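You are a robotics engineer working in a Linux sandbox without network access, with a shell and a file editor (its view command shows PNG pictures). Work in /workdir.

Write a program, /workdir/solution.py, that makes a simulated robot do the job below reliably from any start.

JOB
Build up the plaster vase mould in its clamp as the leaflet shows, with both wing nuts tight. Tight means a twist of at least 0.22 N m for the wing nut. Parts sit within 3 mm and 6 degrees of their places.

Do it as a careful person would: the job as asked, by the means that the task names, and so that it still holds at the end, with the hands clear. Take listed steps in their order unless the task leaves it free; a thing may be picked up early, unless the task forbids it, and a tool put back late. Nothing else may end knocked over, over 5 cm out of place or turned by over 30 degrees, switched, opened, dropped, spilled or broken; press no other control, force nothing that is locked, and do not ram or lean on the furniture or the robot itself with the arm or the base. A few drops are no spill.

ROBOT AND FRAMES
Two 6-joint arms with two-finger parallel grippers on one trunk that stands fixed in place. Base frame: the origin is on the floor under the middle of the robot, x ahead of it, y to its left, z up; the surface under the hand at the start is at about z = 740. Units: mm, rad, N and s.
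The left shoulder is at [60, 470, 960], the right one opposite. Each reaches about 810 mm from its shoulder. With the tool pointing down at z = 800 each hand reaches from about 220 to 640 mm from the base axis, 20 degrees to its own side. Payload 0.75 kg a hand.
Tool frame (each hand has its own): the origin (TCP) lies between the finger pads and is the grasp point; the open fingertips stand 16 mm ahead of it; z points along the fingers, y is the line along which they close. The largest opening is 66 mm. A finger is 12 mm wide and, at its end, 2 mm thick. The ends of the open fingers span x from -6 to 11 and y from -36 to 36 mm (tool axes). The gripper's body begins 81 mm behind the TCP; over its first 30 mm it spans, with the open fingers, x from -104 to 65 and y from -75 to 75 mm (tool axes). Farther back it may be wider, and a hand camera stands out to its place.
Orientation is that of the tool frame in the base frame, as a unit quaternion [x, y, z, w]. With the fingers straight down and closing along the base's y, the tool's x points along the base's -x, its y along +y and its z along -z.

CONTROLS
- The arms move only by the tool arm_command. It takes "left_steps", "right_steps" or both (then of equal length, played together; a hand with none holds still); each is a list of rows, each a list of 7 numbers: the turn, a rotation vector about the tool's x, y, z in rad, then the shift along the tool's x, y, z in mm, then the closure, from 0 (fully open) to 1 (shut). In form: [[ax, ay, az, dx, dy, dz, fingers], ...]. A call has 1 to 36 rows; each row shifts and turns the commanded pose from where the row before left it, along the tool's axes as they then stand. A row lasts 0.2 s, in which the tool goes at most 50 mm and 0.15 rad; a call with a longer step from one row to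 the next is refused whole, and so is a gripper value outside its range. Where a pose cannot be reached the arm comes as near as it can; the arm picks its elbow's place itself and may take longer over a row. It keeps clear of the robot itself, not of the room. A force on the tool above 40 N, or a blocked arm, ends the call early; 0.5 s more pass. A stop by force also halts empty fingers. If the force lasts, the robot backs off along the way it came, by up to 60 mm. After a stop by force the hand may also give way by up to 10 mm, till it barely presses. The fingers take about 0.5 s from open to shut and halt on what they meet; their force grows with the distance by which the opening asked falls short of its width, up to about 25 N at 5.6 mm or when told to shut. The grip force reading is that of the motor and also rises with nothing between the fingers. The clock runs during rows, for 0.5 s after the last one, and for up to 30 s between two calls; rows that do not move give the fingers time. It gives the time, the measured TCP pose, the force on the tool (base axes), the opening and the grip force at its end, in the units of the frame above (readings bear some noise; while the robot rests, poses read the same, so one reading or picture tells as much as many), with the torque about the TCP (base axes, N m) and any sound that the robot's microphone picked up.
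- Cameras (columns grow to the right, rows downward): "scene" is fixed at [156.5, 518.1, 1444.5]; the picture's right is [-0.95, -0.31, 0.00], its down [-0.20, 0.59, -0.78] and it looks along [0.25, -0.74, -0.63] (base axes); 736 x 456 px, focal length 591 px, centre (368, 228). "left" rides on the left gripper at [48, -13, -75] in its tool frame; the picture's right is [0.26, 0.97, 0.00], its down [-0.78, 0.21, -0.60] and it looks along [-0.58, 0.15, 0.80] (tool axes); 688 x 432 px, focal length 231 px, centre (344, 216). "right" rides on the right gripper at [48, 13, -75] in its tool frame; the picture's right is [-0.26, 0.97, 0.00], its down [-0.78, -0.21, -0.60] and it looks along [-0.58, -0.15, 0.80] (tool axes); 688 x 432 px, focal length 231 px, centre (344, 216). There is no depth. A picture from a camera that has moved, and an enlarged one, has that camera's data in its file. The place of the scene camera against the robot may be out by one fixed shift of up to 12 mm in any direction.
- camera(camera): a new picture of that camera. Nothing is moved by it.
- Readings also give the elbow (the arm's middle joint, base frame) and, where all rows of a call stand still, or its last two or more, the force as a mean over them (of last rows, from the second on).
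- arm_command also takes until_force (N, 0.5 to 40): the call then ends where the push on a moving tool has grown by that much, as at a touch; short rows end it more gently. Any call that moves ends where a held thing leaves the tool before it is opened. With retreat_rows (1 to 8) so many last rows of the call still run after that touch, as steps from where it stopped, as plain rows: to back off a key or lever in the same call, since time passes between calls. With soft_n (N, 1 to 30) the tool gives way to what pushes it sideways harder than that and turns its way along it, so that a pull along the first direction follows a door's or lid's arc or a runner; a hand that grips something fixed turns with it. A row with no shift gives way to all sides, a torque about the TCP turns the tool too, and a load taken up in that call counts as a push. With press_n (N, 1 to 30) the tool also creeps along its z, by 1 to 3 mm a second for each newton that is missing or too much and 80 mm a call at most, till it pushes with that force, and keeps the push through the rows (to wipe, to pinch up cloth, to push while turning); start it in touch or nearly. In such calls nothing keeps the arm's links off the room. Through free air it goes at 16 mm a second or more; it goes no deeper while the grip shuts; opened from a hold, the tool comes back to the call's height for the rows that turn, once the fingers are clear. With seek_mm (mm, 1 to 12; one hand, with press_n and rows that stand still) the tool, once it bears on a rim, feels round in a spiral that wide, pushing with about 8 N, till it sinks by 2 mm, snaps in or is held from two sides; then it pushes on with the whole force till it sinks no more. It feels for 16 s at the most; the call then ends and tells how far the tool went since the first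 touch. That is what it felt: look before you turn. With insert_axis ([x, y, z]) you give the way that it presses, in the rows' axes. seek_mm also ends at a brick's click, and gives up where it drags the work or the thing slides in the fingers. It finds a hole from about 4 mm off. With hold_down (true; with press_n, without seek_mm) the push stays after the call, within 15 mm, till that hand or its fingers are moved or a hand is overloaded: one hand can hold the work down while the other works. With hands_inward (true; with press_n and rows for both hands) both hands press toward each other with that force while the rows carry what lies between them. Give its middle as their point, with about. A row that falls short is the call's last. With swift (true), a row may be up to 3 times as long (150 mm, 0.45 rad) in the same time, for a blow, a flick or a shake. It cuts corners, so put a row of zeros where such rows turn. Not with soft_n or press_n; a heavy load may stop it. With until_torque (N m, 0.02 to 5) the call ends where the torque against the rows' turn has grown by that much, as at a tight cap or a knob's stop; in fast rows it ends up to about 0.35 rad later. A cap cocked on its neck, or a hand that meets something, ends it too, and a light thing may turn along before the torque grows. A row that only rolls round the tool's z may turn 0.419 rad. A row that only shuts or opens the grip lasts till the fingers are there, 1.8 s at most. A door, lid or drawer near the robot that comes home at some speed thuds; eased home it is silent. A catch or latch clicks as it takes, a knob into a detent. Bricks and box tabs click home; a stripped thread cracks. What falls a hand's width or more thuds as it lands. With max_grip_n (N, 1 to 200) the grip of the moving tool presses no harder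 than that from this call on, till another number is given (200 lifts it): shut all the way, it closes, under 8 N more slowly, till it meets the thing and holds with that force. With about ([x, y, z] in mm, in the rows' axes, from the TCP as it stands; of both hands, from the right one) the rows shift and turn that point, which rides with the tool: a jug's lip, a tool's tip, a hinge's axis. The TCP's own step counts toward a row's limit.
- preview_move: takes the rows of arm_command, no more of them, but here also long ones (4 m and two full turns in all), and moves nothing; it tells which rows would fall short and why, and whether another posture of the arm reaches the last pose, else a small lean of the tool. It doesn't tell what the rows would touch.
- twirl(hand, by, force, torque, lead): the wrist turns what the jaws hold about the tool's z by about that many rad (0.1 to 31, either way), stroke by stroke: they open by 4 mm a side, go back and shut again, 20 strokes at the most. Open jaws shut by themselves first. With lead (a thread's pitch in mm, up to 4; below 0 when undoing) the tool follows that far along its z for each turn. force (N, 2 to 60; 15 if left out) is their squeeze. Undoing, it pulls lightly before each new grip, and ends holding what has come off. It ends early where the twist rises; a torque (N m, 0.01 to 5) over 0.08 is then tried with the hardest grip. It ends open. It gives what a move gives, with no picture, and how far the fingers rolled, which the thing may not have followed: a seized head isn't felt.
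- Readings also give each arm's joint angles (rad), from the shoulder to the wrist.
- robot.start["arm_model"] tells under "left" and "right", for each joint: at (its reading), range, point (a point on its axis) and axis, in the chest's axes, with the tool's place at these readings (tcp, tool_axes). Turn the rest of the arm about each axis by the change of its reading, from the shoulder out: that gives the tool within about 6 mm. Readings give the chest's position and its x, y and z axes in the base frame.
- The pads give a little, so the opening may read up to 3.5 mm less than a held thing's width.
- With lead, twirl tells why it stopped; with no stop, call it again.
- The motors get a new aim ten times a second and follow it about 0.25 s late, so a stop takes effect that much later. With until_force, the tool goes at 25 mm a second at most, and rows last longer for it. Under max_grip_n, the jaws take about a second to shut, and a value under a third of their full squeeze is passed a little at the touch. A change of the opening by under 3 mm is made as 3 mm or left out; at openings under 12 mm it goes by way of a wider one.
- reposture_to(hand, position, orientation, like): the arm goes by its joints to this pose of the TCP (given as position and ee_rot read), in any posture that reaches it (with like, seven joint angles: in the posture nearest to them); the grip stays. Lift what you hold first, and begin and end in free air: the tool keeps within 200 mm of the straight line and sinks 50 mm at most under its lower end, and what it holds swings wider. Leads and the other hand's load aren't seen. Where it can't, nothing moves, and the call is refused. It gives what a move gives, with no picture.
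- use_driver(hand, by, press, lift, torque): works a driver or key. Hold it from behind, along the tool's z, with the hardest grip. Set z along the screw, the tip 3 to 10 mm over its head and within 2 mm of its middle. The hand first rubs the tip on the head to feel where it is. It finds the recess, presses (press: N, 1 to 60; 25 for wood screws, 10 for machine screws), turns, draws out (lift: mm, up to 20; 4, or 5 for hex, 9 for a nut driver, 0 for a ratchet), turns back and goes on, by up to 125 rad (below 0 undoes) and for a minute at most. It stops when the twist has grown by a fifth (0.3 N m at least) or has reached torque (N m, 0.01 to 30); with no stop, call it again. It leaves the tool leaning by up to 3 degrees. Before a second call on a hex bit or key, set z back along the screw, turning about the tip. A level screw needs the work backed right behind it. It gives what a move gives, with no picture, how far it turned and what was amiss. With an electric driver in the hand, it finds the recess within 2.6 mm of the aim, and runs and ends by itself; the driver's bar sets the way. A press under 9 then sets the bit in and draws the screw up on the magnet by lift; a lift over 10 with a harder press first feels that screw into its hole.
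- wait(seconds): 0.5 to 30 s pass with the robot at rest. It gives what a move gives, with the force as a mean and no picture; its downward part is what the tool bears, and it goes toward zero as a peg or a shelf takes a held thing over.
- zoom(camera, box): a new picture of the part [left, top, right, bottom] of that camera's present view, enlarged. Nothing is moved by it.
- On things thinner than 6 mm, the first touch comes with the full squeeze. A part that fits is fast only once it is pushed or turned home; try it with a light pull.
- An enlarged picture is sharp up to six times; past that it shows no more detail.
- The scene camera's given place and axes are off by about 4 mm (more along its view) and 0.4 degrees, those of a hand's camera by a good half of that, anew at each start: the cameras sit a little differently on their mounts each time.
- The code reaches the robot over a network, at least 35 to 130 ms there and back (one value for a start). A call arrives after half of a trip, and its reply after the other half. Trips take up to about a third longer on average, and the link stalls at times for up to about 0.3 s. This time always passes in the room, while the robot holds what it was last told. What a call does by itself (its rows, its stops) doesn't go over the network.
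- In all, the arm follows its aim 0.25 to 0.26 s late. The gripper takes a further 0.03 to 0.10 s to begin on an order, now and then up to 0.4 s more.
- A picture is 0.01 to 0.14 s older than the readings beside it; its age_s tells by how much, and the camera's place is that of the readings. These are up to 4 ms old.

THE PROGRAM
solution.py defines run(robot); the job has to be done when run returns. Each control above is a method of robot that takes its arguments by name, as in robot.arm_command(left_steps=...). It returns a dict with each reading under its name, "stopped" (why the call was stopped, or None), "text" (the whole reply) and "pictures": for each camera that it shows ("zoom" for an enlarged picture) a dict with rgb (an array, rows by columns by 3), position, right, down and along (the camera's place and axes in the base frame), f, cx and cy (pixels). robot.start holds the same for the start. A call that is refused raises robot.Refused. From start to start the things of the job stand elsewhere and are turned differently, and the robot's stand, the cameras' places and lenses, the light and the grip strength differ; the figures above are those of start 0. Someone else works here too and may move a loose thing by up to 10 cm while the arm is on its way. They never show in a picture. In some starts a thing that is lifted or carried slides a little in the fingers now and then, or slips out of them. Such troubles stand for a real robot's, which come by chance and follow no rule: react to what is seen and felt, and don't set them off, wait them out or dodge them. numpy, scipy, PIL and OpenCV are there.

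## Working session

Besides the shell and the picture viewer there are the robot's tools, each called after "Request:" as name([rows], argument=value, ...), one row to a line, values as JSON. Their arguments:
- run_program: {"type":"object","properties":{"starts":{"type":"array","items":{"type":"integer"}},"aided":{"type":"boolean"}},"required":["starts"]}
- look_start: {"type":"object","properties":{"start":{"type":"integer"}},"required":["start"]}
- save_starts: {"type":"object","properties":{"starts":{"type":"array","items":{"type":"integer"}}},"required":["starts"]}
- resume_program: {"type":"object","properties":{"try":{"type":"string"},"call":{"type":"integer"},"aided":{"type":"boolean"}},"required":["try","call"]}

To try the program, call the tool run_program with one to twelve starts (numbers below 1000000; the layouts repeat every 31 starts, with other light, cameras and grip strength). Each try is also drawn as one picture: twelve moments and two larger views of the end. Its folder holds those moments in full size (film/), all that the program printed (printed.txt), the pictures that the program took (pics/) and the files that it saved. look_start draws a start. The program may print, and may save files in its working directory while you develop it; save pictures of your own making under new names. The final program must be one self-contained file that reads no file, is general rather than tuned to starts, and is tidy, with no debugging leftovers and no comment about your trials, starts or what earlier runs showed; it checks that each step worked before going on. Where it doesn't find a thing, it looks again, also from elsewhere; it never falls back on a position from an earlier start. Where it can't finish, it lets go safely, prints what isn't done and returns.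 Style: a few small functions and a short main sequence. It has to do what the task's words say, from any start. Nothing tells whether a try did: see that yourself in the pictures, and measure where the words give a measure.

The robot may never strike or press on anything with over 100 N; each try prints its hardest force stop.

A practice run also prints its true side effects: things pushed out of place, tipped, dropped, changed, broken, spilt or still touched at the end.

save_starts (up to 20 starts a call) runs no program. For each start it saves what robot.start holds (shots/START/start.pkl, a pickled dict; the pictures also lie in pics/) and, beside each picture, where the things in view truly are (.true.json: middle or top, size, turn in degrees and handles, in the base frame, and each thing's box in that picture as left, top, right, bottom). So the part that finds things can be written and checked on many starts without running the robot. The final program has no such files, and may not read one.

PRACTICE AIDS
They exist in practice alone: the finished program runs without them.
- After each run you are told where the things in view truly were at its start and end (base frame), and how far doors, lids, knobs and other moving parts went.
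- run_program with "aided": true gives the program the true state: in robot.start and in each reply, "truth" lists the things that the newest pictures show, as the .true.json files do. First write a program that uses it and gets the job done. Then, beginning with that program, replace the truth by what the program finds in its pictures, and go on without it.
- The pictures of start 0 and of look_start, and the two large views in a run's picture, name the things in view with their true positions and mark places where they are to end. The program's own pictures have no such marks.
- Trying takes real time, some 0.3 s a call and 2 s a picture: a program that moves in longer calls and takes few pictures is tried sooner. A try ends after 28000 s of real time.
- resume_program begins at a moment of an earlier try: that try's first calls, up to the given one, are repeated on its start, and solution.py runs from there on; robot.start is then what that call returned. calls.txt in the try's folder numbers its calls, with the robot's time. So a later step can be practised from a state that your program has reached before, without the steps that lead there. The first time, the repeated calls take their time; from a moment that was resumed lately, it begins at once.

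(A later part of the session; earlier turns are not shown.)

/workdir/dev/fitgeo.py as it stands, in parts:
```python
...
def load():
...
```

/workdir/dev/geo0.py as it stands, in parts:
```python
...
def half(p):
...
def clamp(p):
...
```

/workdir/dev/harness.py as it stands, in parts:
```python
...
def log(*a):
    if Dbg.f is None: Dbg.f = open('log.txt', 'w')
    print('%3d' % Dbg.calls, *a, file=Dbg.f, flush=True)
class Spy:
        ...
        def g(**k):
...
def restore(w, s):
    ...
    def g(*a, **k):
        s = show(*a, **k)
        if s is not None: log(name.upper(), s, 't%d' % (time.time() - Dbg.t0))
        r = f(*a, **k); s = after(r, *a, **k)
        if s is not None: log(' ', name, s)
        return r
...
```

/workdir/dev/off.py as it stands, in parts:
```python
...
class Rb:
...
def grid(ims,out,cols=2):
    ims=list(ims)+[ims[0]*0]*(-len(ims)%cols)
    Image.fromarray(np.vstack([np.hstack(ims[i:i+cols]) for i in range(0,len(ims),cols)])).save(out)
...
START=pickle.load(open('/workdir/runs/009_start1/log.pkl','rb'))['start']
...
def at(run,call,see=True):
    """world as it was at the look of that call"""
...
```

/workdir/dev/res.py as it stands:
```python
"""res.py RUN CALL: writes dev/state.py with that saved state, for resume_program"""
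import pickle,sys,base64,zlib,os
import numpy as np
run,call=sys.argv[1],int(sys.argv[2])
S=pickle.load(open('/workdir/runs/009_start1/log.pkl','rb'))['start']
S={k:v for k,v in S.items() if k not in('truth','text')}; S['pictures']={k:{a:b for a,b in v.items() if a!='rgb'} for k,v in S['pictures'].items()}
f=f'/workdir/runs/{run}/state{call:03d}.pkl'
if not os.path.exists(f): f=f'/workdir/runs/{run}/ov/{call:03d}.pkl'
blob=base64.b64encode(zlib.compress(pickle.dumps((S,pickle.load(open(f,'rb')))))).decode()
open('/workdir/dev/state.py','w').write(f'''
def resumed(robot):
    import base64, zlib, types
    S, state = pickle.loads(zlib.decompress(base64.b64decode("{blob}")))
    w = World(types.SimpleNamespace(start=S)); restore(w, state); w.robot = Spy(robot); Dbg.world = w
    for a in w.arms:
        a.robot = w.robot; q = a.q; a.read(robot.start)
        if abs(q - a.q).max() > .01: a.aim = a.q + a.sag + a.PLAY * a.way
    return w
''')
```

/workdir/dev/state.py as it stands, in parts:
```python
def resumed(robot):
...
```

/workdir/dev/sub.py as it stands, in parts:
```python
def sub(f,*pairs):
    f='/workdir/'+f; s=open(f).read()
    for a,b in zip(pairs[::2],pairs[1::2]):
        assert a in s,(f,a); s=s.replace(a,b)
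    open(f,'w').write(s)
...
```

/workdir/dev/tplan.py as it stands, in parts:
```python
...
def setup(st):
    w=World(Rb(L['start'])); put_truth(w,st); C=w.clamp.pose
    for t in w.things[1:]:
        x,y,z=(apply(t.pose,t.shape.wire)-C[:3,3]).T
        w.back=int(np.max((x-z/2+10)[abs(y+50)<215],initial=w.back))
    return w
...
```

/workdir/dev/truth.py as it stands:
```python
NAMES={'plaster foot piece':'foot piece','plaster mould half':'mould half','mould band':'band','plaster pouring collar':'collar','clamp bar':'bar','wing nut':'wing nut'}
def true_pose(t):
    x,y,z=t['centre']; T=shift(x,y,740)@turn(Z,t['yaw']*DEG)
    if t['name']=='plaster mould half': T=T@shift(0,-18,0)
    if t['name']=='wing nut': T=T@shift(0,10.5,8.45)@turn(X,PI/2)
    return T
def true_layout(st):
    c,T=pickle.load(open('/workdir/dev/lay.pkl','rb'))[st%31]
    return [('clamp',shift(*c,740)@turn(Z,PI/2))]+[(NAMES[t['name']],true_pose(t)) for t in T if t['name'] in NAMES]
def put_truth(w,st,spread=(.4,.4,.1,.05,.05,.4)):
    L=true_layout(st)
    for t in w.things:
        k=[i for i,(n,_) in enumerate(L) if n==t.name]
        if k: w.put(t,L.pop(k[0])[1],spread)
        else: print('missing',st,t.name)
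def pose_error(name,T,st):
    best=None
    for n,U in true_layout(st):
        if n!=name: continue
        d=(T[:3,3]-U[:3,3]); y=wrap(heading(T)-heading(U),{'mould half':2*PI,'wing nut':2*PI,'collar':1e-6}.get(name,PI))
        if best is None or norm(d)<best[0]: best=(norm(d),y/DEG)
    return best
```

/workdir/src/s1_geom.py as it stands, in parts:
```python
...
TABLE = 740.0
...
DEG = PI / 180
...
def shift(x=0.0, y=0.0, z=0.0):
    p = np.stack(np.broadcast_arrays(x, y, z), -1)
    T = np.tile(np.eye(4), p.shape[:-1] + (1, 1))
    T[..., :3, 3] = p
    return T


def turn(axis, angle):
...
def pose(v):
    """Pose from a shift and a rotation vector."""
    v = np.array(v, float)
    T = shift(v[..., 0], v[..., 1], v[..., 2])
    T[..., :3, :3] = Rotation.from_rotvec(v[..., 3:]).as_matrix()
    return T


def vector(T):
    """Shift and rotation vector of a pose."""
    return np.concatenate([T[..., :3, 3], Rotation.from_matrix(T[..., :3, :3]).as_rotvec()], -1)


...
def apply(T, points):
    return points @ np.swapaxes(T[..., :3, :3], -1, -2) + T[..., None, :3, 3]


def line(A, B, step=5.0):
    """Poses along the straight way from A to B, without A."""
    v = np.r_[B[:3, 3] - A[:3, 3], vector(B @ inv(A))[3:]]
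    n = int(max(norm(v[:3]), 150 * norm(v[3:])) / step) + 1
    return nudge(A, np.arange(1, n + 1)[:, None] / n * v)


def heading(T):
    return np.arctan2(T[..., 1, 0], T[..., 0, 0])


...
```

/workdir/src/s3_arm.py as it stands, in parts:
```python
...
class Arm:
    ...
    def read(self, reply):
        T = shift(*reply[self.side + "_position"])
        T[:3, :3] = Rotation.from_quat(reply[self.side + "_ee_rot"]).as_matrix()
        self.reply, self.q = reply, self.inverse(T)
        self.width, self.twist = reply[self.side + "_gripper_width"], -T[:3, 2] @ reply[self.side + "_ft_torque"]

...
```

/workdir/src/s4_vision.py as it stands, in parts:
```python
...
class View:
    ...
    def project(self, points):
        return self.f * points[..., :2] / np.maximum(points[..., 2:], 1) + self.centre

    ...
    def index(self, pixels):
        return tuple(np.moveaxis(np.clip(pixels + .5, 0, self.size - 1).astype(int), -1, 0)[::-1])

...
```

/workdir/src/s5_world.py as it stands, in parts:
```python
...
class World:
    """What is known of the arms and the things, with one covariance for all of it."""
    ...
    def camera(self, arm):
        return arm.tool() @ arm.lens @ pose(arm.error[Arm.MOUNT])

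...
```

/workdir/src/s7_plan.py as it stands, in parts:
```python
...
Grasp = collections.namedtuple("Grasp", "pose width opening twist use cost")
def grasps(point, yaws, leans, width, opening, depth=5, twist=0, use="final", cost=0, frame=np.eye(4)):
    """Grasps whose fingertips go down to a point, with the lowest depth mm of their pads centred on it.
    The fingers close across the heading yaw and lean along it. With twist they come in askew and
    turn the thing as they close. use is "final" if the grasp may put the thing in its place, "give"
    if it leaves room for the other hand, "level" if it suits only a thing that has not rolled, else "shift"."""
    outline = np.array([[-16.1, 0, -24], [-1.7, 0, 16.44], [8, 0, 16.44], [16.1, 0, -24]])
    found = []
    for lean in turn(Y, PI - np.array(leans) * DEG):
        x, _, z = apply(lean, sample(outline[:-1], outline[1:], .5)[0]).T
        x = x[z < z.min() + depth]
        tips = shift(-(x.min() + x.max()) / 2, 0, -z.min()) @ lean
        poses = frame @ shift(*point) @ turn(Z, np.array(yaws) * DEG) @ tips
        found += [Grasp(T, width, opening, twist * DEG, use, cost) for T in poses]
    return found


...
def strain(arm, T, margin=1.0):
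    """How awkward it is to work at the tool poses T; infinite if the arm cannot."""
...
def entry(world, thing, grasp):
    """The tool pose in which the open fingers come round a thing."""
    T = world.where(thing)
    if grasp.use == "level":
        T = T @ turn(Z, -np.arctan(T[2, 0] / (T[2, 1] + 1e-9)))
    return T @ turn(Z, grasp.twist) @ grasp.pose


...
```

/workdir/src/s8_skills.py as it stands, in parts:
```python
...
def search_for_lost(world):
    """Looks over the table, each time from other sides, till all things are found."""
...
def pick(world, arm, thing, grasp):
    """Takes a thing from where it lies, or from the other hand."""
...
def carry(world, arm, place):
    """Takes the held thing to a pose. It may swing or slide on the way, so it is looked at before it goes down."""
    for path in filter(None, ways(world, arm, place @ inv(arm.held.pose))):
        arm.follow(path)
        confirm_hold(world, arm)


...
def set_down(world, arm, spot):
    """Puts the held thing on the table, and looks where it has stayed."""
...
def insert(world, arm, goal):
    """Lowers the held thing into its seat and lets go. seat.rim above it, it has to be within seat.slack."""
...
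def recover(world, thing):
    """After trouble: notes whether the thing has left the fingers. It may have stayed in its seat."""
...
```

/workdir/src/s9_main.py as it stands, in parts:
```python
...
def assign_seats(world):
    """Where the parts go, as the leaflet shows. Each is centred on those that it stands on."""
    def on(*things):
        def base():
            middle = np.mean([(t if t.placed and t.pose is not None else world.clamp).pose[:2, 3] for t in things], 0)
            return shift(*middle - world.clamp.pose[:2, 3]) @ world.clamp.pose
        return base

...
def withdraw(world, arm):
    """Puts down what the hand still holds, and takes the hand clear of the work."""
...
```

```bash
cd /workdir && cat dev/off.py dev/top.py dev/tplan.py dev/picks.py; ls dev; ls shots | head -40
```

```text
import pickle,sys,time,glob,os
from PIL import Image
for f in sorted(glob.glob('/workdir/src/s[0-9]*.py')): exec(compile(open(f).read(),f,'exec'))
exec(open('/workdir/dev/truth.py').read())
np.set_printoptions(precision=2,suppress=True,linewidth=200)
class Rb:
    def __init__(s,start): s.start=start
def overlay(w,arm,pic,scale=1,extra=()):
    v=View(pic); im=cv2.resize(np.asarray(pic['rgb']),None,fx=scale,fy=scale,interpolation=cv2.INTER_CUBIC)
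    for t in [*w.things,w.fingers]:
        if t.pose is None: continue
        M=w.relative(arm,t)[0]; i=visible(v,t.shape,M,w.blockers(arm,t))
        for u in (v.project(apply(M,t.shape.points[i]))+.5)*scale-.5: cv2.circle(im,(int(u[0]*8),int(u[1]*8)),4,(255,0,0),-1,cv2.LINE_AA,3)
    return im
def grid(ims,out,cols=2):
    ims=list(ims)+[ims[0]*0]*(-len(ims)%cols)
    Image.fromarray(np.vstack([np.hstack(ims[i:i+cols]) for i in range(0,len(ims),cols)])).save(out)
exec(open('/workdir/dev/harness.py').read().split('_look = look')[0].split('def overlay')[0])
exec('def snapshot'+open('/workdir/dev/harness.py').read().split('def snapshot')[1].split('def traced')[0])
import json
START=pickle.load(open('/workdir/runs/009_start1/log.pkl','rb'))['start']
def load_pic(path):
    j=json.load(open(path[:-4]+'.json')); j['rgb']=np.array(Image.open(path).convert('RGB')); return j
def at(run,call,see=True):
    """world as it was at the look of that call"""
    w=World(Rb(START)); restore(w,pickle.load(open(f'/workdir/runs/{run}/ov/{call:03d}.pkl','rb')))
    f=f'/workdir/runs/{run}/ov/{call:03d}'
    if os.path.exists(f+'.pic'):
        side,pic,w.truth=pickle.load(open(f+'.pic','rb')); pic['rgb']=cv2.imdecode(pic['rgb'],1); arm=w.arms[side=='left']
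    else:
        l=[l for l in open(f'/workdir/runs/{run}/log.txt') if l.startswith('%3d look'%call)][0]; arm=w.arms[l.split()[2]=='l']
        pic=load_pic(f'/workdir/runs/{run}/pics/000_{arm.side}.png'); pic['rgb']=np.array(Image.open(f+'.jpg'))
    arm.view=View(pic); w.moved(arm)
    if see: w.see(arm)
    return w,arm,pic
def top(w,extra=(),size=1.0):
    """plan view of the world, x up, y left"""
    c=w.clamp.pose[:2,3]; im=np.full((int(520*size),int(760*size),3),255,np.uint8)
    px=lambda P:np.c_[(c[1]+400-P[:,1]),(c[0]+250-P[:,0])]*size
    col={'wood':(200,150,80),'plaster':(170,170,170),'blue':(40,60,220),'brass':(220,190,0),None:(255,200,200)}
    for s,T in obstacles(w)[::-1]:
        for k in s.corners:
            P=apply(T,k); cv2.fillConvexPoly(im,cv2.convexHull(np.int32(px(P))),col[s.colour]); cv2.polylines(im,[cv2.convexHull(np.int32(px(P)))],True,(90,90,90))
    for s,T in extra:
        for k in s.corners: cv2.polylines(im,[cv2.convexHull(np.int32(px(apply(T,k))))],True,(255,0,0))
    for a in w.arms:
        for r in (600,700): cv2.circle(im,tuple(map(int,px(a.base[None,:3,3])[0])),int(r*size),(0,170,0))
    return im
def state(run,call):
    w=World(Rb(START)); restore(w,pickle.load(open(f'/workdir/runs/{run}/state{call:03d}.pkl','rb'))); return w
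exec(open('/workdir/dev/off.py').read())
L=pickle.load(open('/workdir/runs/009_start1/log.pkl','rb'))
def why(w,t):
    out=[]
    for arm in w.arms:
        G=GRASPS[t.name]; E=np.array([entry(w,t,g) for g in G]); c=strain(arm,E); ok=np.flatnonzero(np.isfinite(c)); best=(-99,'')
        for k in ok:
            U=E[k]; U=np.array([U, clear_of(U,0),clear_of(U,20),clear_of(U)])
            names=[o.name for o in w.things if o is not t]+['fence']; r=[]
            for n,o in zip(names,obstacles(w,[t])):
                r+=[(arm_clearance(arm,U,[o]).min()+2,'body-'+n),(clearance(finger_shape(G[k].opening),U,[o]).min(),'fing-'+n)]
            m=min(r)
            if m[0]>best[0]: best=(round(float(m[0]),1),m[1],int(lean(U[0])),round(float(c[k]),1))
        out.append((arm.side[0],len(ok),*best))
    return str(out)
def lean(T): return round(np.arccos(-T[2,2])/DEG)
def setup(st):
    w=World(Rb(L['start'])); put_truth(w,st); C=w.clamp.pose
    for t in w.things[1:]:
        x,y,z=(apply(t.pose,t.shape.wire)-C[:3,3]).T
        w.back=int(np.max((x-z/2+10)[abs(y+50)<215],initial=w.back))
    return w
def pick(w,arm,t,g):
    global out
    E=entry(w,t,g); out+=' %s%d'%(arm.side[0],lean(E))+('t%d'%(g.twist/DEG) if g.twist else '')+({11:'h',14:'H',32:'D',44:'C',26:'S'}.get(g.width,''))+'o'*(t is w.band and g.cost>0)
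    if t.holder: t.holder.held=None
    arm.q=arm.joints(E if not t.holder else shift(z=35)@E)[0]; t.pose=inv(g.pose); t.holder=arm; arm.held=t; arm.grasp=g; arm.width=g.width; t.disturbed=True
def end(w,arm,T,s):
    global out
    t=arm.held; out+='/%d'%lean(T@arm.grasp.pose)+s
    if s=='A': arm.q=arm.joints(T@arm.grasp.pose)[0]; return
    t.pose=T; t.holder=arm.held=None; t.placed=s==''; t.relays+=s!=''
def carry(w,a,T): end(w,a,T,'A')
def insert(w,a,T): end(w,a,T,'')
def set_down(w,a,T): end(w,a,T,'T' if T[2,2]>.9 else 'L')
def sits(*a): return True
def note(t):
    global out
    out+=' !'+str(t)[:12]
real_bring,real_room=bring,make_room
def bring(w,t,ahead=()):
    global out
    if not t.placed: out+='|'+'*'*bool(ahead)+t.name[:2]
    return real_bring(w,t,ahead)
def make_room(w,t):
    global search_for_lost
    P=t.pose
    def search_for_lost(w):
        if t.pose is None: t.pose=P
    real_room(w,t)
def screw(w,n,tq):
    global out
    a,t=fork_post(w,n); out+=' s%s%d'%(a.side[0],round(np.arccos(t[2,2])/DEG)); return True
find_clamp=park=lambda *a:None
if __name__=='__main__':
  for st in map(int,sys.argv[1:]):
    w=setup(st); t0=time.time(); out=''
    try: build(w)
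    except Trouble as e: out+=' FAIL '+str(e)
    print(st,w.back,out,round(time.time()-t0),flush=True)
import sys,re,glob
name=sys.argv[1]; rows=[]
for pat in sys.argv[2:]:
  for f in sorted(glob.glob(f'/workdir/runs/{pat}/log.txt')):
    L=open(f).read().split('\n')
    for i,l in enumerate(L):
        m=re.match(r'\s*(\d+) PICK (\w+) (.*) w(\S+) lean (\d+) tw (\S+) at',l)
        if not m or name not in m[3]: continue
        width=res=None; slides=[]
        for k in L[i+1:]:
            if ' PICK ' in k or 'LEAVE' in k or 'BRING' in k: break
            g=re.search(r'grip 0 -> (\S+) (\S+)',k)
            if g and width is None: width=g[1]+' '+g[2]
            if 'in hand vs plan' in k: res=k.split('plan')[1]
            elif res and 'check_hold' in k and k.split()[2]!='None': slides.append(float(k.split()[2]))
            elif 'TROUBLE' in k: slides.append(k.split('TROUBLE')[1][-22:])
        if width: rows.append((float(m[4]),int(m[5]),int(m[6]),f.split('/')[-2][-11:].replace('start',''),m[1],m[2][0],width,res,[s for s in slides if isinstance(s,str) or s>2.5][:4]))
for r in sorted(rows): print(*r)
bench.py
bias.py
bias2.py
crop.py
e1.py
e2.py
e3.py
e4.py
e5.py
e6.py
fitgeo.py
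geo.pkl
geo0.py
hand.pkl
harness.py
insp.py
insp2.py
jq.py
kin0.py
lay.pkl
lib0.py
mont.py
nutset.py
off.py
picks.py
refit.py
res.py
sits.py
state.py
sub.py
sum.sh
tdet.py
top.py
tplan.py
tplan2.py
tr.py
truth.py
vis0.py
why.py
x1.py
x2.py
x3.py
x4.py
x5.py
0
1
10
11
12
13
14
15
16
17
18
19
2
3
4
5
6
7
8
9
```

```bash
cd /workdir && python3 dev/picks.py mould '027*' | cut -c1-120
```

```text
26.0 36 0 027_12 124 r 30.5 28.8N  [-1.9  1.7  2.4 -1.   0.5  1.3] [15.6, 'as slid in the fingers']
26.0 36 0 027_18 131 r 25.0 32.8N  [ -0.4   0.2 -10.6  -1.4  -0.1  -5. ] [8.2, 'as slid in the fingers']
26.0 42 0 027_48 51 l 28.6 31.7N None ['s now the measured one']
29.0 0 0 027_12 103 l 26.2 29.4N  [ 0.2 -1.9  1.3 -0.1 -0.1 -1.3] []
29.0 0 0 027_14 102 l 26.4 33.0N  [-0.1 -1.7  1.4  0.  -0.2  1.1] []
29.0 0 0 027_14 326 r 26.9 32.3N  [ 2.5 -2.6 -0.1 -0.8 -3.1  3. ] []
29.0 0 0 027_18 155 r 25.6 33.0N  [ 0.2 -1.5 -1.1  0.1  0.1  1.2] []
29.0 0 0 027_34 141 l 25.5 32.6N  [ 0.2 -1.5  0.3  0.2 -0.2 -0.6] []
29.0 0 0 027_34 83 l 25.5 33.2N  [-0.3 -1.7  0.3  0.   0.1  0.4] []
29.0 0 0 027_47 110 l 25.7 33.4N  [ 0.8 -2.6  0.8 -1.3 -0.8 -0.5] []
29.0 0 0 027_47 76 l 26.1 33.6N  [ 0.1 -1.4  1.1  0.2 -0.2 -0.2] []
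29.0 4 0 027_14 151 r 25.9 33.2N  [-1.1 -1.6 -0.6  0.1  0.5 -1.5] [4.3, 2.6]
29.0 4 0 027_37 114 l 26.0 27.4N  [-0.2 -2.1  1.2 -0.2  0.  -0.9] []
29.0 5 0 027_11 285 r 27.5 26.6N  [ 3.8 -3.8  5.7 -1.9 -3.5 -4.5] []
29.0 5 0 027_14 235 r 25.9 32.7N  [ 1.2 -1.2 -2.8  0.5 -1.1 -0.2] [5.5]
29.0 5 0 027_37 170 r 26.0 26.9N  [ 1.2 -1.6 -0.2  0.1 -0.5  2.5] []
29.0 9 -14 027_10 82 l 27.3 27.2N  [-0.3 -3.6  1.3 -1.2  0.   9.5] []
29.0 9 0 027_12 152 r 26.7 29.2N  [-1.  -1.   0.6  0.3  0.2 -1.6] []
29.0 10 -14 027_18 184 r 27.8 33.0N  [-3.6 -4.1 -1.1 -1.2  1.8 12.6] []
29.0 10 0 027_38 228 l 26.2 29.8N  [-7.1 -2.1 -0.1 -0.5  4.8 -1.9] []
29.0 14 -29 027_38 120 l 31.2 28.3N  [13.9 -4.4 -2.3 -2.5 -9.4 18. ] []
29.0 14 0 027_11 77 r 26.7 26.7N  [-5.7 -0.9 -1.2 -0.1  3.2 -3.4] ['s now the measured one']
29.0 14 0 027_34 55 l 25.9 32.6N  [ 5.6 -1.7 -1.5 -0.2 -3.   1.4] []
29.0 15 0 027_11 108 r 27.0 27.1N  [-11.6  -6.2   0.9  -3.6   8.   -4.3] [3.7]
29.0 15 0 027_11 147 r 27.3 26.8N  [-3.9 -2.7  2.6 -1.9  1.6 -0.7] [5.4, 8.0, 'as slid in the fingers', 6.8]
29.0 15 0 027_11 191 l 27.0 27.1N  [-8.9 -2.9  0.1 -1.1  5.6 -3.3] ['s now the measured one']
29.0 15 0 027_11 227 l 27.8 27.0N  [-1.  -1.4  0.9 -0.5  0.5 -0.8] [3.6, 14.1, 'as slid in the fingers']
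29.0 15 0 027_11 251 l 28.1 27.1N  [-1.1 -1.4  1.4 -0.5  0.7 -0.5] [3.4]
29.0 15 0 027_38 142 l 26.9 29.9N  [12.5 -2.8  1.1 -1.8 -9.1  2.9] []
29.0 15 0 027_38 160 l 27.1 29.7N  [11.4 -6.4  0.8 -3.7 -7.5  3. ] []
29.0 15 0 027_38 177 l 27.3 30.0N  [ 17.7  -5.3   3.4  -4.4 -13.2   4.4] []
29.0 15 0 027_38 195 l 27.7 30.1N  [ 0.1 -0.6  0.7  0.3  0.1  0.5] []
29.0 15 0 027_46 154 l 26.5 24.8N  [-3.4 -1.6 -0.4 -0.2  1.5 -1.6] []
29.0 19 0 027_11 57 r 27.5 26.9N  [11.  -1.9 -0.5 -0.6 -7.1  4.2] [3.1, 4.3]
29.0 20 0 027_34 162 r 27.6 33.2N  [10.9 -2.1 -0.4 -0.7 -7.   4.2] []
29.0 24 0 027_10 129 l 28.7 27.1N  [ 0.1  2.8 -6.3  4.   0.2  0.3] []
29.0 24 0 027_10 148 l 28.1 27.7N  [ 1.7  0.6 -5.4  2.  -0.7  3.3] []
29.0 24 0 027_10 169 l 32.8 26.8N  [ 0.6 -6.1  3.  -6.3 -1.7 -1.9] [29.5, 'as slid in the fingers']
29.0 24 0 027_10 196 l 24.9 25.2N  [ 1.2 -0.1 -5.4  1.4 -0.3  1.4] []
29.0 24 0 027_10 250 l 29.0 27.2N  [ 17.4  -1.8  -0.8  -0.7 -11.5   6.1] []
29.0 24 0 027_10 269 l 26.7 26.2N  [ 2.9 -0.9 -5.1  0.8 -1.4  2.2] []
29.0 24 0 027_10 285 l 30.2 26.5N  [ 17.6  -1.9  -0.1  -0.8 -11.9   6.2] []
29.0 24 0 027_10 301 l 27.0 24.0N  [ 5.5 -0.6 -4.6  0.9 -3.1  2.8] []
29.0 24 0 027_10 320 l 30.2 27.2N  [ 1.4 -0.9  0.  -0.7 -1.4 -0.1] [37.2, 'as slid in the fingers']
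29.0 24 0 027_10 344 l 29.3 26.9N  [ 0.1 -0.3 -0.3 -0.2 -0.4  0.2] [21.2, 'as slid in the fingers', 4.0]
29.0 24 0 027_10 388 l 30.7 27.3N  [ 18.4  -2.    0.7  -0.8 -12.6   4.5] []
29.0 24 0 027_10 407 l 29.3 26.9N  [ 18.   -2.5   0.2  -1.2 -12.2   4.6] []
29.0 24 0 027_10 424 l 27.5 27.0N  [ 1.4  0.6 -6.   2.  -0.5  2.1] []
29.0 24 0 027_10 444 l 29.3 27.0N  [ 17.6  -2.   -0.1  -0.9 -11.8   5.8] []
29.0 24 0 027_12 207 r 28.6 28.9N  [14.7 -0.8 -1.8  0.1 -9.5  6. ] [6.4]
29.0 24 0 027_18 79 l 28.2 32.7N  [-4.9 -1.1  2.2  0.   3.1 -0.7] []
29.0 24 0 027_46 122 l 31.6 25.0N  [-1.  -3.2  2.5 -3.7 -0.6 -4. ] []
29.0 24 14 027_14 126 r 29.8 32.9N  [13.5 -1.7 -1.8  0.2 -8.5 -5.1] [5.8]
29.0 25 -14 027_46 100 l 33.8 25.2N  [15.2 -1.9 -1.3 -0.7 -9.3 14.7] []
29.0 25 0 027_10 107 l 29.0 26.7N  [ 17.5  -1.3  -0.8  -0.3 -11.7   5.4] []
29.0 25 0 027_10 214 l 29.0 27.0N  [ 17.   -1.2  -1.2  -0.2 -11.3   6.8] []
29.0 25 0 027_10 232 l 29.3 27.0N  [ 17.9  -1.7   0.1  -0.7 -12.1   5.8] []
29.0 25 0 027_10 369 l 29.3 27.1N  [ 17.2  -2.1  -0.7  -0.9 -11.4   5.3] []
29.0 25 0 027_34 102 r 29.0 33.0N  [-16.8  -1.4  -0.7  -0.4  11.3  -6.1] []
29.0 29 -14 027_14 194 l 31.9 33.2N  [ 0.2  0.1  0.4 -0.1 -0.3 12.8] []
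29.0 29 14 027_37 135 r 36.1 26.6N  [ 2.8  2.3  2.6 -0.2  0.  -4.5] []
44.0 34 0 027_18 100 r 43.0 33.3N None ['s now the measured one']
```

```bash
cd /workdir && export OMP_NUM_THREADS=1 && cat > dev/t1.py <<'E'
exec(open('/workdir/dev/off.py').read())
# find pictures which show a half's parting face large
rows=[]
for f in sorted(glob.glob('/workdir/runs/027*/ov/*.pkl')):
    s=pickle.load(open(f,'rb'))
    run,call=f.split('/')[-3],int(f[-7:-4])
    w=World(Rb(START)); restore(w,s)
    l=open(f[:-3]+'pic','rb'); side=pickle.load(l)[0]; arm=w.arms[side=='left']
    for h in w.halves:
        if h.pose is None or h.holder: continue
        M=inv(w.camera(arm))@h.pose; e=inv(M)[:3,3]-[0,0,45]; p=apply(M,np.array([[0,0,45.]]))[0]
        if p[2]>0 and abs(p[0]/p[2])<1.2 and -.8<p[1]/p[2]<0: rows.append((-e[1]/norm(e)/p[2]**2*1e5,run,call,w.halves.index(h),e.round()))
rows.sort(key=lambda r:-r[0])
for r in rows[:14]: print(r)
E
python3 dev/t1.py
```

```text
(np.float64(4.824638076318054), '027_start12', 131, 0, array([ 40., -89.,  91.]))
(np.float64(4.759022326627708), '027_start12', 152, 0, array([  42., -103.,  102.]))
(np.float64(4.007938454339882), '027_start12', 129, 0, array([ 40., -90., 107.]))
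(np.float64(2.48397936194448), '027_start47', 130, 0, array([-45., -43., 108.]))
(np.float64(2.312989775415991), '027_start14', 313, 1, array([ 31., -44., 116.]))
(np.float64(2.19873170530601), '027_start14', 346, 0, array([ 34., -42., 116.]))
(np.float64(2.163666404269731), '027_start47', 138, 0, array([-45., -36., 107.]))
(np.float64(2.1557290105720055), '027_start14', 318, 1, array([ 42., -40., 113.]))
(np.float64(2.134664818412643), '027_start47', 166, 0, array([ 16., -65., 140.]))
(np.float64(2.0416062097522105), '027_start46', 213, 0, array([ 14., -51., 140.]))
(np.float64(1.9888018388385724), '027_start38', 84, 1, array([ 131., -249.,  103.]))
(np.float64(1.9584589033595152), '027_start18', 210, 0, array([ 22., -45., 126.]))
(np.float64(1.9579588070508267), '027_start38', 304, 0, array([-14., -50., 141.]))
(np.float64(1.9462093602031953), '027_start18', 219, 0, array([ 26., -39., 120.]))
```

```bash
cd /workdir && export OMP_NUM_THREADS=1 && cat > dev/t2.py <<'E'
exec(open('/workdir/dev/off.py').read())
# rectify the parting face and the top of a half
out=[]
for run,call,k in (('027_start12',131,0),('027_start12',152,0),('027_start38',84,1),('027_start47',130,0)):
    w,arm,pic=at(run,call); h=w.halves[k]; M=inv(w.camera(arm))@h.pose
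    x,z=np.meshgrid(np.arange(-50,50,.25),np.arange(90,-10,-.25))
    P=np.stack([x,0*x,z],-1).reshape(-1,3); u=arm.view.project(apply(M,P)).reshape(400,400,2)
    im=cv2.remap(np.asarray(pic['rgb']),np.float32(u),None,cv2.INTER_CUBIC)
    im=np.uint8(255*(im/255.)**2)
    for zz in range(0,90,10): cv2.line(im,(0,int((90-zz)*4)),(12,int((90-zz)*4)),(255,0,0)); cv2.putText(im,str(zz),(14,int((90-zz)*4)+3),0,.3,(255,0,0))
    for xx in range(-40,50,10): cv2.line(im,(int((xx+50)*4),388),(int((xx+50)*4),400),(255,0,0))
    out.append(im)
grid(out,'/workdir/pics/m.png',4)
E
python3 dev/t2.py
```

```text
(no output)
```

View /workdir/pics/m.png

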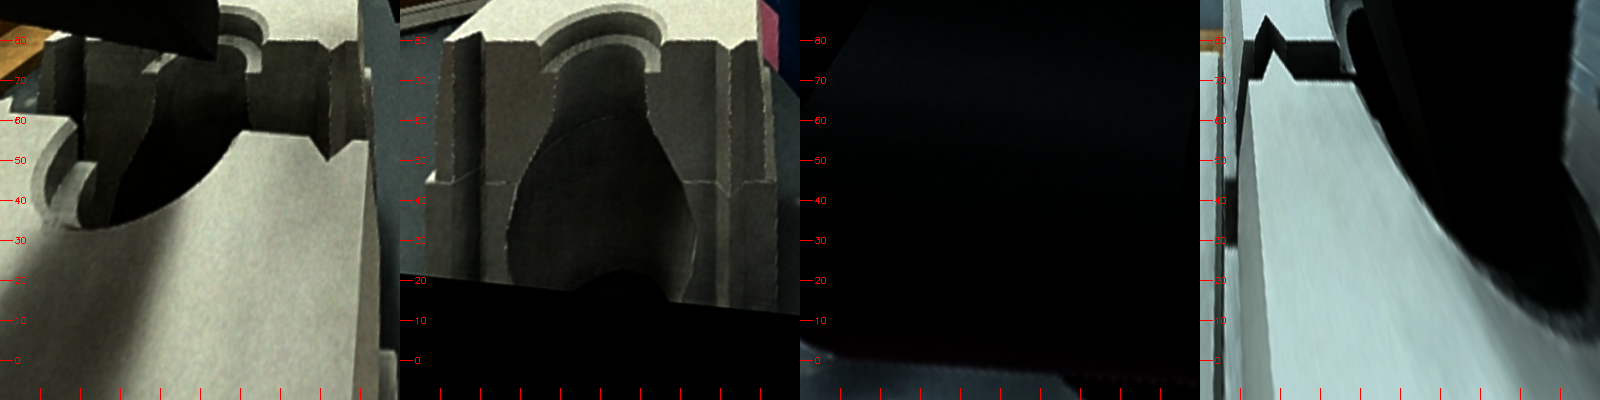

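```bash
cd /workdir && export OMP_NUM_THREADS=1 && cat dev/truth.py | head -40; cat > dev/t3.py <<'E'
exec(open('/workdir/dev/tplan.py').read().split("if __name__")[0])
for st in range(20):
    w=setup(st); assign_seats(w); o='%2d %s '%(st,w.clamp.pose[:2,3].round())
    for h in w.halves:
        P=(h.seat.on()@h.seat.places)[0]; best=[]
        for arm in w.arms:
            G=[(abs(l),g) for l in range(-30,31,1) for g in grasps((0,22,64.5),(0,180),[l],29,42,9)]
            c=strain(arm,P@np.array([g.pose for _,g in G]),.2); ok=[l for (l,_),k in zip(G,c) if np.isfinite(k)]
            best.append(min(ok,default=99))
        o+=' need %s'%best
    print(o,[ (h.pose[:2,3].round().astype(int).tolist(),int(heading(h.pose)/DEG)) for h in w.halves], w.back)
E
python3 dev/t3.py; python3 -c "
import json;j=json.load(open('/workdir/shots/0/pics/000_scene.true.json'))
for t in (j if isinstance(j,list) else j['things']):
    if 'half' in t['name'] or 'foot p' in t['name']: print(t)
"
```

```text
NAMES={'plaster foot piece':'foot piece','plaster mould half':'mould half','mould band':'band','plaster pouring collar':'collar','clamp bar':'bar','wing nut':'wing nut'}
def true_pose(t):
    x,y,z=t['centre']; T=shift(x,y,740)@turn(Z,t['yaw']*DEG)
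    if t['name']=='plaster mould half': T=T@shift(0,-18,0)
    if t['name']=='wing nut': T=T@shift(0,10.5,8.45)@turn(X,PI/2)
    return T
def true_layout(st):
    c,T=pickle.load(open('/workdir/dev/lay.pkl','rb'))[st%31]
    return [('clamp',shift(*c,740)@turn(Z,PI/2))]+[(NAMES[t['name']],true_pose(t)) for t in T if t['name'] in NAMES]
def put_truth(w,st,spread=(.4,.4,.1,.05,.05,.4)):
    L=true_layout(st)
    for t in w.things:
        k=[i for i,(n,_) in enumerate(L) if n==t.name]
        if k: w.put(t,L.pop(k[0])[1],spread)
        else: print('missing',st,t.name)
def pose_error(name,T,st):
    best=None
    for n,U in true_layout(st):
        if n!=name: continue
        d=(T[:3,3]-U[:3,3]); y=wrap(heading(T)-heading(U),{'mould half':2*PI,'wing nut':2*PI,'collar':1e-6}.get(name,PI))
        if best is None or norm(d)<best[0]: best=(norm(d),y/DEG)
    return best
 0 [ 440. -130.]  need [0, 99] need [0, 99] [([508, 98], -50), ([487, 39], 177)] 148
 1 [490. -80.]  need [7, 99] need [0, 99] [([578, 102], 34), ([462, 122], 126)] 136
 2 [440. -30.]  need [6, 21] need [0, 11] [([511, 70], -19), ([395, 198], -46)] 172
 3 [490. -80.]  need [7, 99] need [0, 99] [([530, 124], -98), ([483, 131], 103)] 136
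 4 [440. -30.]  need [6, 21] need [0, 11] [([487, 133], 57), ([392, 212], 92)] 136
 5 [440. -30.]  need [6, 21] need [0, 11] [([539, 211], 14), ([366, 203], 144)] 146
 6 [490. -80.]  need [7, 99] need [0, 99] [([474, 125], 118), ([367, -98], -97)] 153
 7 [490.  70.]  need [99, 10] need [99, 0] [([540, 278], 175), ([328, 299], -46)] 145
 8 [490. -80.]  need [7, 99] need [0, 99] [([602, 126], 144), ([401, 49], 86)] 143
 9 [440.  20.]  need [18, 9] need [9, 0] [([525, 269], 3), ([504, 183], -39)] 136
10 [490.  20.]  need [99, 22] need [20, 10] [([575, 178], 149), ([466, 283], 124)] 141
11 [440. -30.]  need [6, 21] need [0, 11] [([552, -48], 76), ([429, 175], -54)] 136
12 [490. -80.]  need [7, 99] need [0, 99] [([502, 148], 21), ([421, 104], 86)] 151
13 [440. -30.]  need [6, 21] need [0, 11] [([562, 18], -96), ([396, 197], -82)] 176
14 [440. -80.]  need [0, 99] need [0, 24] [([480, 213], -179), ([441, 102], 66)] 142
15 [490.  20.]  need [99, 22] need [20, 10] [([532, 201], 59), ([380, 172], -25)] 136
16 [440.  70.]  need [99, 0] need [21, 0] [([516, 214], 176), ([480, 299], 147)] 146
17 [ 540. -130.]  need [13, 99] need [0, 99] [([650, 122], -96), ([514, 119], -73)] 163
18 [ 440. -130.]  need [0, 99] need [0, 99] [([551, 93], 140), ([380, 48], -85)] 152
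19 [490.  20.]  need [99, 22] need [20, 10] [([554, 124], -26), ([514, 262], -118)] 136
{'name': 'plaster foot piece', 'centre': [536.0, -338.0, 754.0], 'size': [112.0, 80.0, 29.0], 'yaw': -92.0, 'tilt': 0, 'foot_top_z': [740.0, 769.0], 'box': [294, 181, 354, 231]}
{'name': 'plaster mould half', 'centre': [522.0, 110.0, 780.0], 'size': [88.0, 44.0, 80.0], 'yaw': -50.0, 'tilt': 0, 'foot_top_z': [740.0, 820.0], 'box': [189, 331, 235, 422]}
{'name': 'plaster mould half', 'centre': [486.0, 21.0, 780.0], 'size': [88.0, 44.0, 80.0], 'yaw': 177.0, 'tilt': 0, 'foot_top_z': [740.0, 820.0], 'box': [231, 300, 300, 369]}
```

```bash
cd /workdir && cat dev/sub.py && grep -n "twist" src/s7*.py src/s8*.py dev/harness.py dev/tplan.py | cut -c1-170
```

```text
def sub(f,*pairs):
    f='/workdir/'+f; s=open(f).read()
    for a,b in zip(pairs[::2],pairs[1::2]):
        assert a in s,(f,a); s=s.replace(a,b)
    open(f,'w').write(s)
def between(f,a,b,new):
    f='/workdir/'+f; s=open(f).read(); i=s.index(a); j=s.index(b,i) if b else len(s)
    open(f,'w').write(s[:i]+new+s[j:])
src/s7_plan.py:4:Grasp = collections.namedtuple("Grasp", "pose width opening twist use cost")
src/s7_plan.py:7:def grasps(point, yaws, leans, width, opening, depth=5, twist=0, use="final", cost=0, frame=np.eye(4)):
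src/s7_plan.py:9:    The fingers close across the heading yaw and lean along it. With twist they come in askew and
src/s7_plan.py:19:        found += [Grasp(T, width, opening, twist * DEG, use, cost) for T in poses]
src/s7_plan.py:39:    "mould half": [g for twist in (0, -15, 15, -30, 30) for lean in range(-30, 31, 5) for g in grasps(
src/s7_plan.py:40:        (0, 22, 64.5), (0, 180), [lean], 29, 42 + abs(twist) / 3, 9, twist, cost=abs(twist) / 8 + (lean / 15) ** 2)]
src/s7_plan.py:184:        options.append((holder, holder.grasp._replace(pose=inv(thing.pose), twist=0, cost=0)))
src/s7_plan.py:229:    return T @ turn(Z, grasp.twist) @ grasp.pose
src/s8_skills.py:199:            world.put(thing, inv(T) @ lay @ turn(Z, grasp.twist), spread, arm)
src/s8_skills.py:468:            tight = arm.twist > torque
dev/harness.py:72:traced('pick', lambda w, a, t, g: '%s %s w%g lean %d tw %d at %s' % (a.side, t.name, g.width, acos(-entry(w, t, g)[2, 2]) / DEG, g.twist / DEG, rel(w, t
dev/harness.py:81:traced('roll', none, lambda r, a, by, **k: '%.2f -> %.2f aim %.2f twist %.2f F %s' % (by, a.q[5], a.aim[5], a.twist, np.array(a.reply[a.side + '_force']
dev/tplan.py:25:    E=entry(w,t,g); out+=' %s%d'%(arm.side[0],lean(E))+('t%d'%(g.twist/DEG) if g.twist else '')+({11:'h',14:'H',32:'D',44:'C',26:'S'}.get(g.width,''))+'o'
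```

```bash
cd /workdir && cp -r src bak/src_028a && python3 - <<'E'
import sys; sys.path.insert(0,'dev')
from sub import *
sub('src/s7_plan.py',
'"pose width opening twist use cost"','"pose width opening entry use cost"',
'depth=5, twist=0, use="final"','depth=5, skew=np.eye(4), use="final"',
'''With twist they come in askew and
    turn the thing as they close.''','''With skew they come in turned about
    the point, and turn the thing as they close.''',
'''        poses = frame @ shift(*point) @ turn(Z, np.array(yaws) * DEG) @ tips
        found += [Grasp(T, width, opening, twist * DEG, use, cost) for T in poses]''',
'''        found += [Grasp(at @ T, width, opening, at @ skew @ T, use, cost) for T in turn(Z, np.array(yaws) * DEG) @ tips]''',
'''    found = []
    for lean in turn(Y''','''    found, at = [], frame @ shift(*point)
    for lean in turn(Y''',
'''(0, 22, 64.5), (0, 180), [lean], 29, 42 + abs(twist) / 3, 9, twist, cost''','''(0, 22, 64.5), (0, 180), [lean], 29, 42 + abs(twist) / 3, 9, turn(Z, twist * DEG), cost''',
'pose=inv(thing.pose), twist=0, cost=0','pose=inv(thing.pose), entry=inv(thing.pose), cost=0',
'return T @ turn(Z, grasp.twist) @ grasp.pose','return T @ grasp.entry')
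sub('src/s8_skills.py','inv(T) @ lay @ turn(Z, grasp.twist)','inv(T) @ lay @ grasp.entry @ inv(grasp.pose)')
sub('dev/harness.py',"w%g lean %d tw %d at","w%g lean %d tw %s at","g.twist / DEG","'%d,%d' % tuple((vector(g.entry @ inv(g.pose))[[3, 5]] / DEG).round())")
sub('dev/tplan.py',"('t%d'%(g.twist/DEG) if g.twist else '')","('t%d,%d'%tuple((vector(g.entry@inv(g.pose))[[3,5]]/DEG).round()) if abs(g.entry-g.pose).max()>.01 else '')")
E
cat > dev/x6.py <<'E'
def run(robot):
    w = resumed(robot); arm = w.arms[1]; half = min(w.halves, key=lambda h: h.pose[0, 3])
    spot = shift(440, 260, TABLE) @ turn(Z, heading(half.pose))
    for lean, tw, tilt, x in EXP:
        try:
            G = grasps((x, 18.6, 52), (0, 180), [lean, -lean], 37, min(66, 52 + .5 * abs(tw) + .7 * abs(tilt)), 16, turn(Z, tw * DEG) @ turn(X, tilt * DEG))
            E = np.array([entry(w, half, g) for g in G]); g = G[strain(arm, E).argmin()]
            log('EXP', lean, tw, tilt, x, 'hand side', (g.pose[:3, 2] * -1).round(2), 'cam', g.pose[:3, 0].round(2))
            pick(w, arm, half, g)
            carry(w, arm, shift(-20, -20, 200) @ spot @ turn(Z, .5))
            set_down(w, arm, spot)
        except Exception as e:
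            log('TROUBLE', traceback.format_exc()[-200:]); recover(w, half)
            if half.holder: set_down(w, arm, spot)
            search_for_lost(w)
    for arm in w.arms: withdraw(w, arm)
EXP = [(0, 0, 0, -18), (24, 0, 0, -18), (40, 0, 0, -18), (12, 15, 0, -18), (12, -15, 0, -18), (12, 30, 0, -18), (24, -30, 0, -18), (12, 0, 12, -18), (12, 0, -12, -18), (12, 0, 20, -18), (12, 0, -20, -18)]
E
python3 dev/res.py 027_start10 82 && ./build.sh dev/harness.py dev/state.py dev/x6.py; head -3 runs/027_start10/calls.txt; sed -n 80,84p runs/027_start10/calls.txt | cut -c1-100
```

```text
1870 solution.py
1 5.7 s arm_command
2 10.4 s arm_command
3 10.6 s camera
80 202.4 s arm_command
81 209.8 s arm_command
82 209.9 s camera
83 220.8 s arm_command
84 222.8 s arm_command
```

Request:
resume_program(try="027_start10", call=82, aided=true)

```text
start 10: the program crashed; ended at 472 s after 155 calls; force stops 3, the hardest at 47 N; side effects: mould half is still touched; picture: runs/028_start10/film.png
truly, at the start (base frame, mm): plaster foot piece middle [567.0, -197.0, 754.0], turned -106.0 degrees; plaster mould half middle [566.0, 163.0, 780.0], turned 149.0 degrees; plaster mould half middle [451.0, 273.0, 780.0], turned 124.0 degrees; mould band middle [396.0, -195.0, 748.0], turned 100.0 degrees; plaster pouring collar middle [318.0, 186.0, 754.0], turned -75.0 degrees; clamp bar middle [330.0, 6.0, 747.0], turned -105.0 degrees; wing nut middle [367.0, 273.0, 748.0], turned 74.0 degrees; wing nut middle [417.0, 126.0, 748.0], turned 51.0 degrees; firing rod middle [405.0, 360.0, 763.0], turned 0.0 degrees; drilled post middle [545.0, 400.0, 838.0], turned -90.0 degrees; firing rod middle [405.0, 400.0, 763.0], turned 0.0 degrees; firing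 rod middle [405.0, 440.0, 763.0], turned 0.0 degrees; rod rest middle [450.0, 400.0, 753.0], turned -90.0 degrees
truly, at the end (base frame, mm): plaster foot piece middle [491.0, 21.0, 772.0], turned -90.0 degrees; plaster mould half middle [566.0, 163.0, 780.0], turned 149.0 degrees; plaster mould half middle [430.0, 237.0, 827.0], turned 124.0 degrees; mould band middle [396.0, -195.0, 748.0], turned 100.0 degrees; plaster pouring collar middle [318.0, 186.0, 754.0], turned -75.0 degrees; clamp bar middle [330.0, 6.0, 747.0], turned -105.0 degrees; wing nut middle [366.0, 272.0, 748.0], turned 77.0 degrees; wing nut middle [417.0, 126.0, 748.0], turned 51.0 degrees; firing rod middle [405.0, 360.0, 763.0], turned 0.0 degrees; firing rod middle [405.0, 400.0, 763.0], turned 0.0 degrees; drilled post middle [545.0, 400.0, 838.0], turned -90.0 degrees; rod rest middle [450.0, 400.0, 753.0], turned -90.0 degrees; firing rod middle [405.0, 440.0, 763.0], turned 0.0 degrees; square foot middle [470.0, 560.0, 759.0], turned -90.0 degrees; carton leaflet middle [761.0, 410.0, 873.0], turned 90.0 degrees; mould leaflet middle [743.0, -39.0, 873.0], turned -93.0 degrees
Traceback (most recent call last):
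  File "solution.py", line 1863, in run
    carry(w, arm, shift(-20, -20, 200) @ spot @ turn(Z, .5))
    ~~~~~^^^^^^^^^^^^^^^^^^^^^^^^^^^^^^^^^^^^^^^^^^^^^^^^^^^
  File "solution.py", line 1813, in g
    r = f(*a, **k); s = after(r, *a, **k)
  File "solution.py", line 1380, in carry
    for path in filter(None, ways(world, arm, place @ inv(arm.held.pose))):
                             ~~~~^^^^^^^^^^^^^^^^^^^^^^^^^^^^^^^^^^^^^^^^
  File "solution.py", line 1146, in ways
    raise Trouble(f"the {arm.side} arm does not reach")
<run_path>.Trouble: the left arm does not reach

During handling of the above exception, another exception occurred:

Traceback (most recent call last):
  File "solution.py", line 1867, in run
    if half.holder: set_down(w, arm, spot)
                    ~~~~~~~~^^^^^^^^^^^^^^
  File "solution.py", line 1813, in g
    r = f(*a, **k); s = after(r, *a, **k)
  File "solution.py", line 1404, in set_down
    arm.move(shift(z=8) @ T)
    ~~~~~~~~^^^^^^^^^^^^^^^^
  File "solution.py", line 1813, in g
    r = f(*a, **k); s = after(r, *a, **k)
  File "solution.py", line 436, in move
    return self.follow(np.clip(path, self.low - [.03, .03, .03, .03, .1, .03], self.high + .03), **options)
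           ~~~~~~~~~~~^^^^^^^^^^^^^^^^^^^^^^^^^^^^^^^^^^^^^^^^^^^^^^^^^^^^^^^^^^^^^^^^^^^^^^^^^^^^^^^^^^^^^
  File "solution.py", line 1813, in g
    r = f(*a, **k); s = after(r, *a, **k)
  File "solution.py", line 425, in follow
    raise Trouble(f"the {self.side} arm was stopped: {stopped}")
<run_path>.Trouble: the left arm was stopped: stopped in row 4 (left hand): the force on the tool passed its limit at 47 N (the readings are from after the stop); the commanded pose is now the measured one
```

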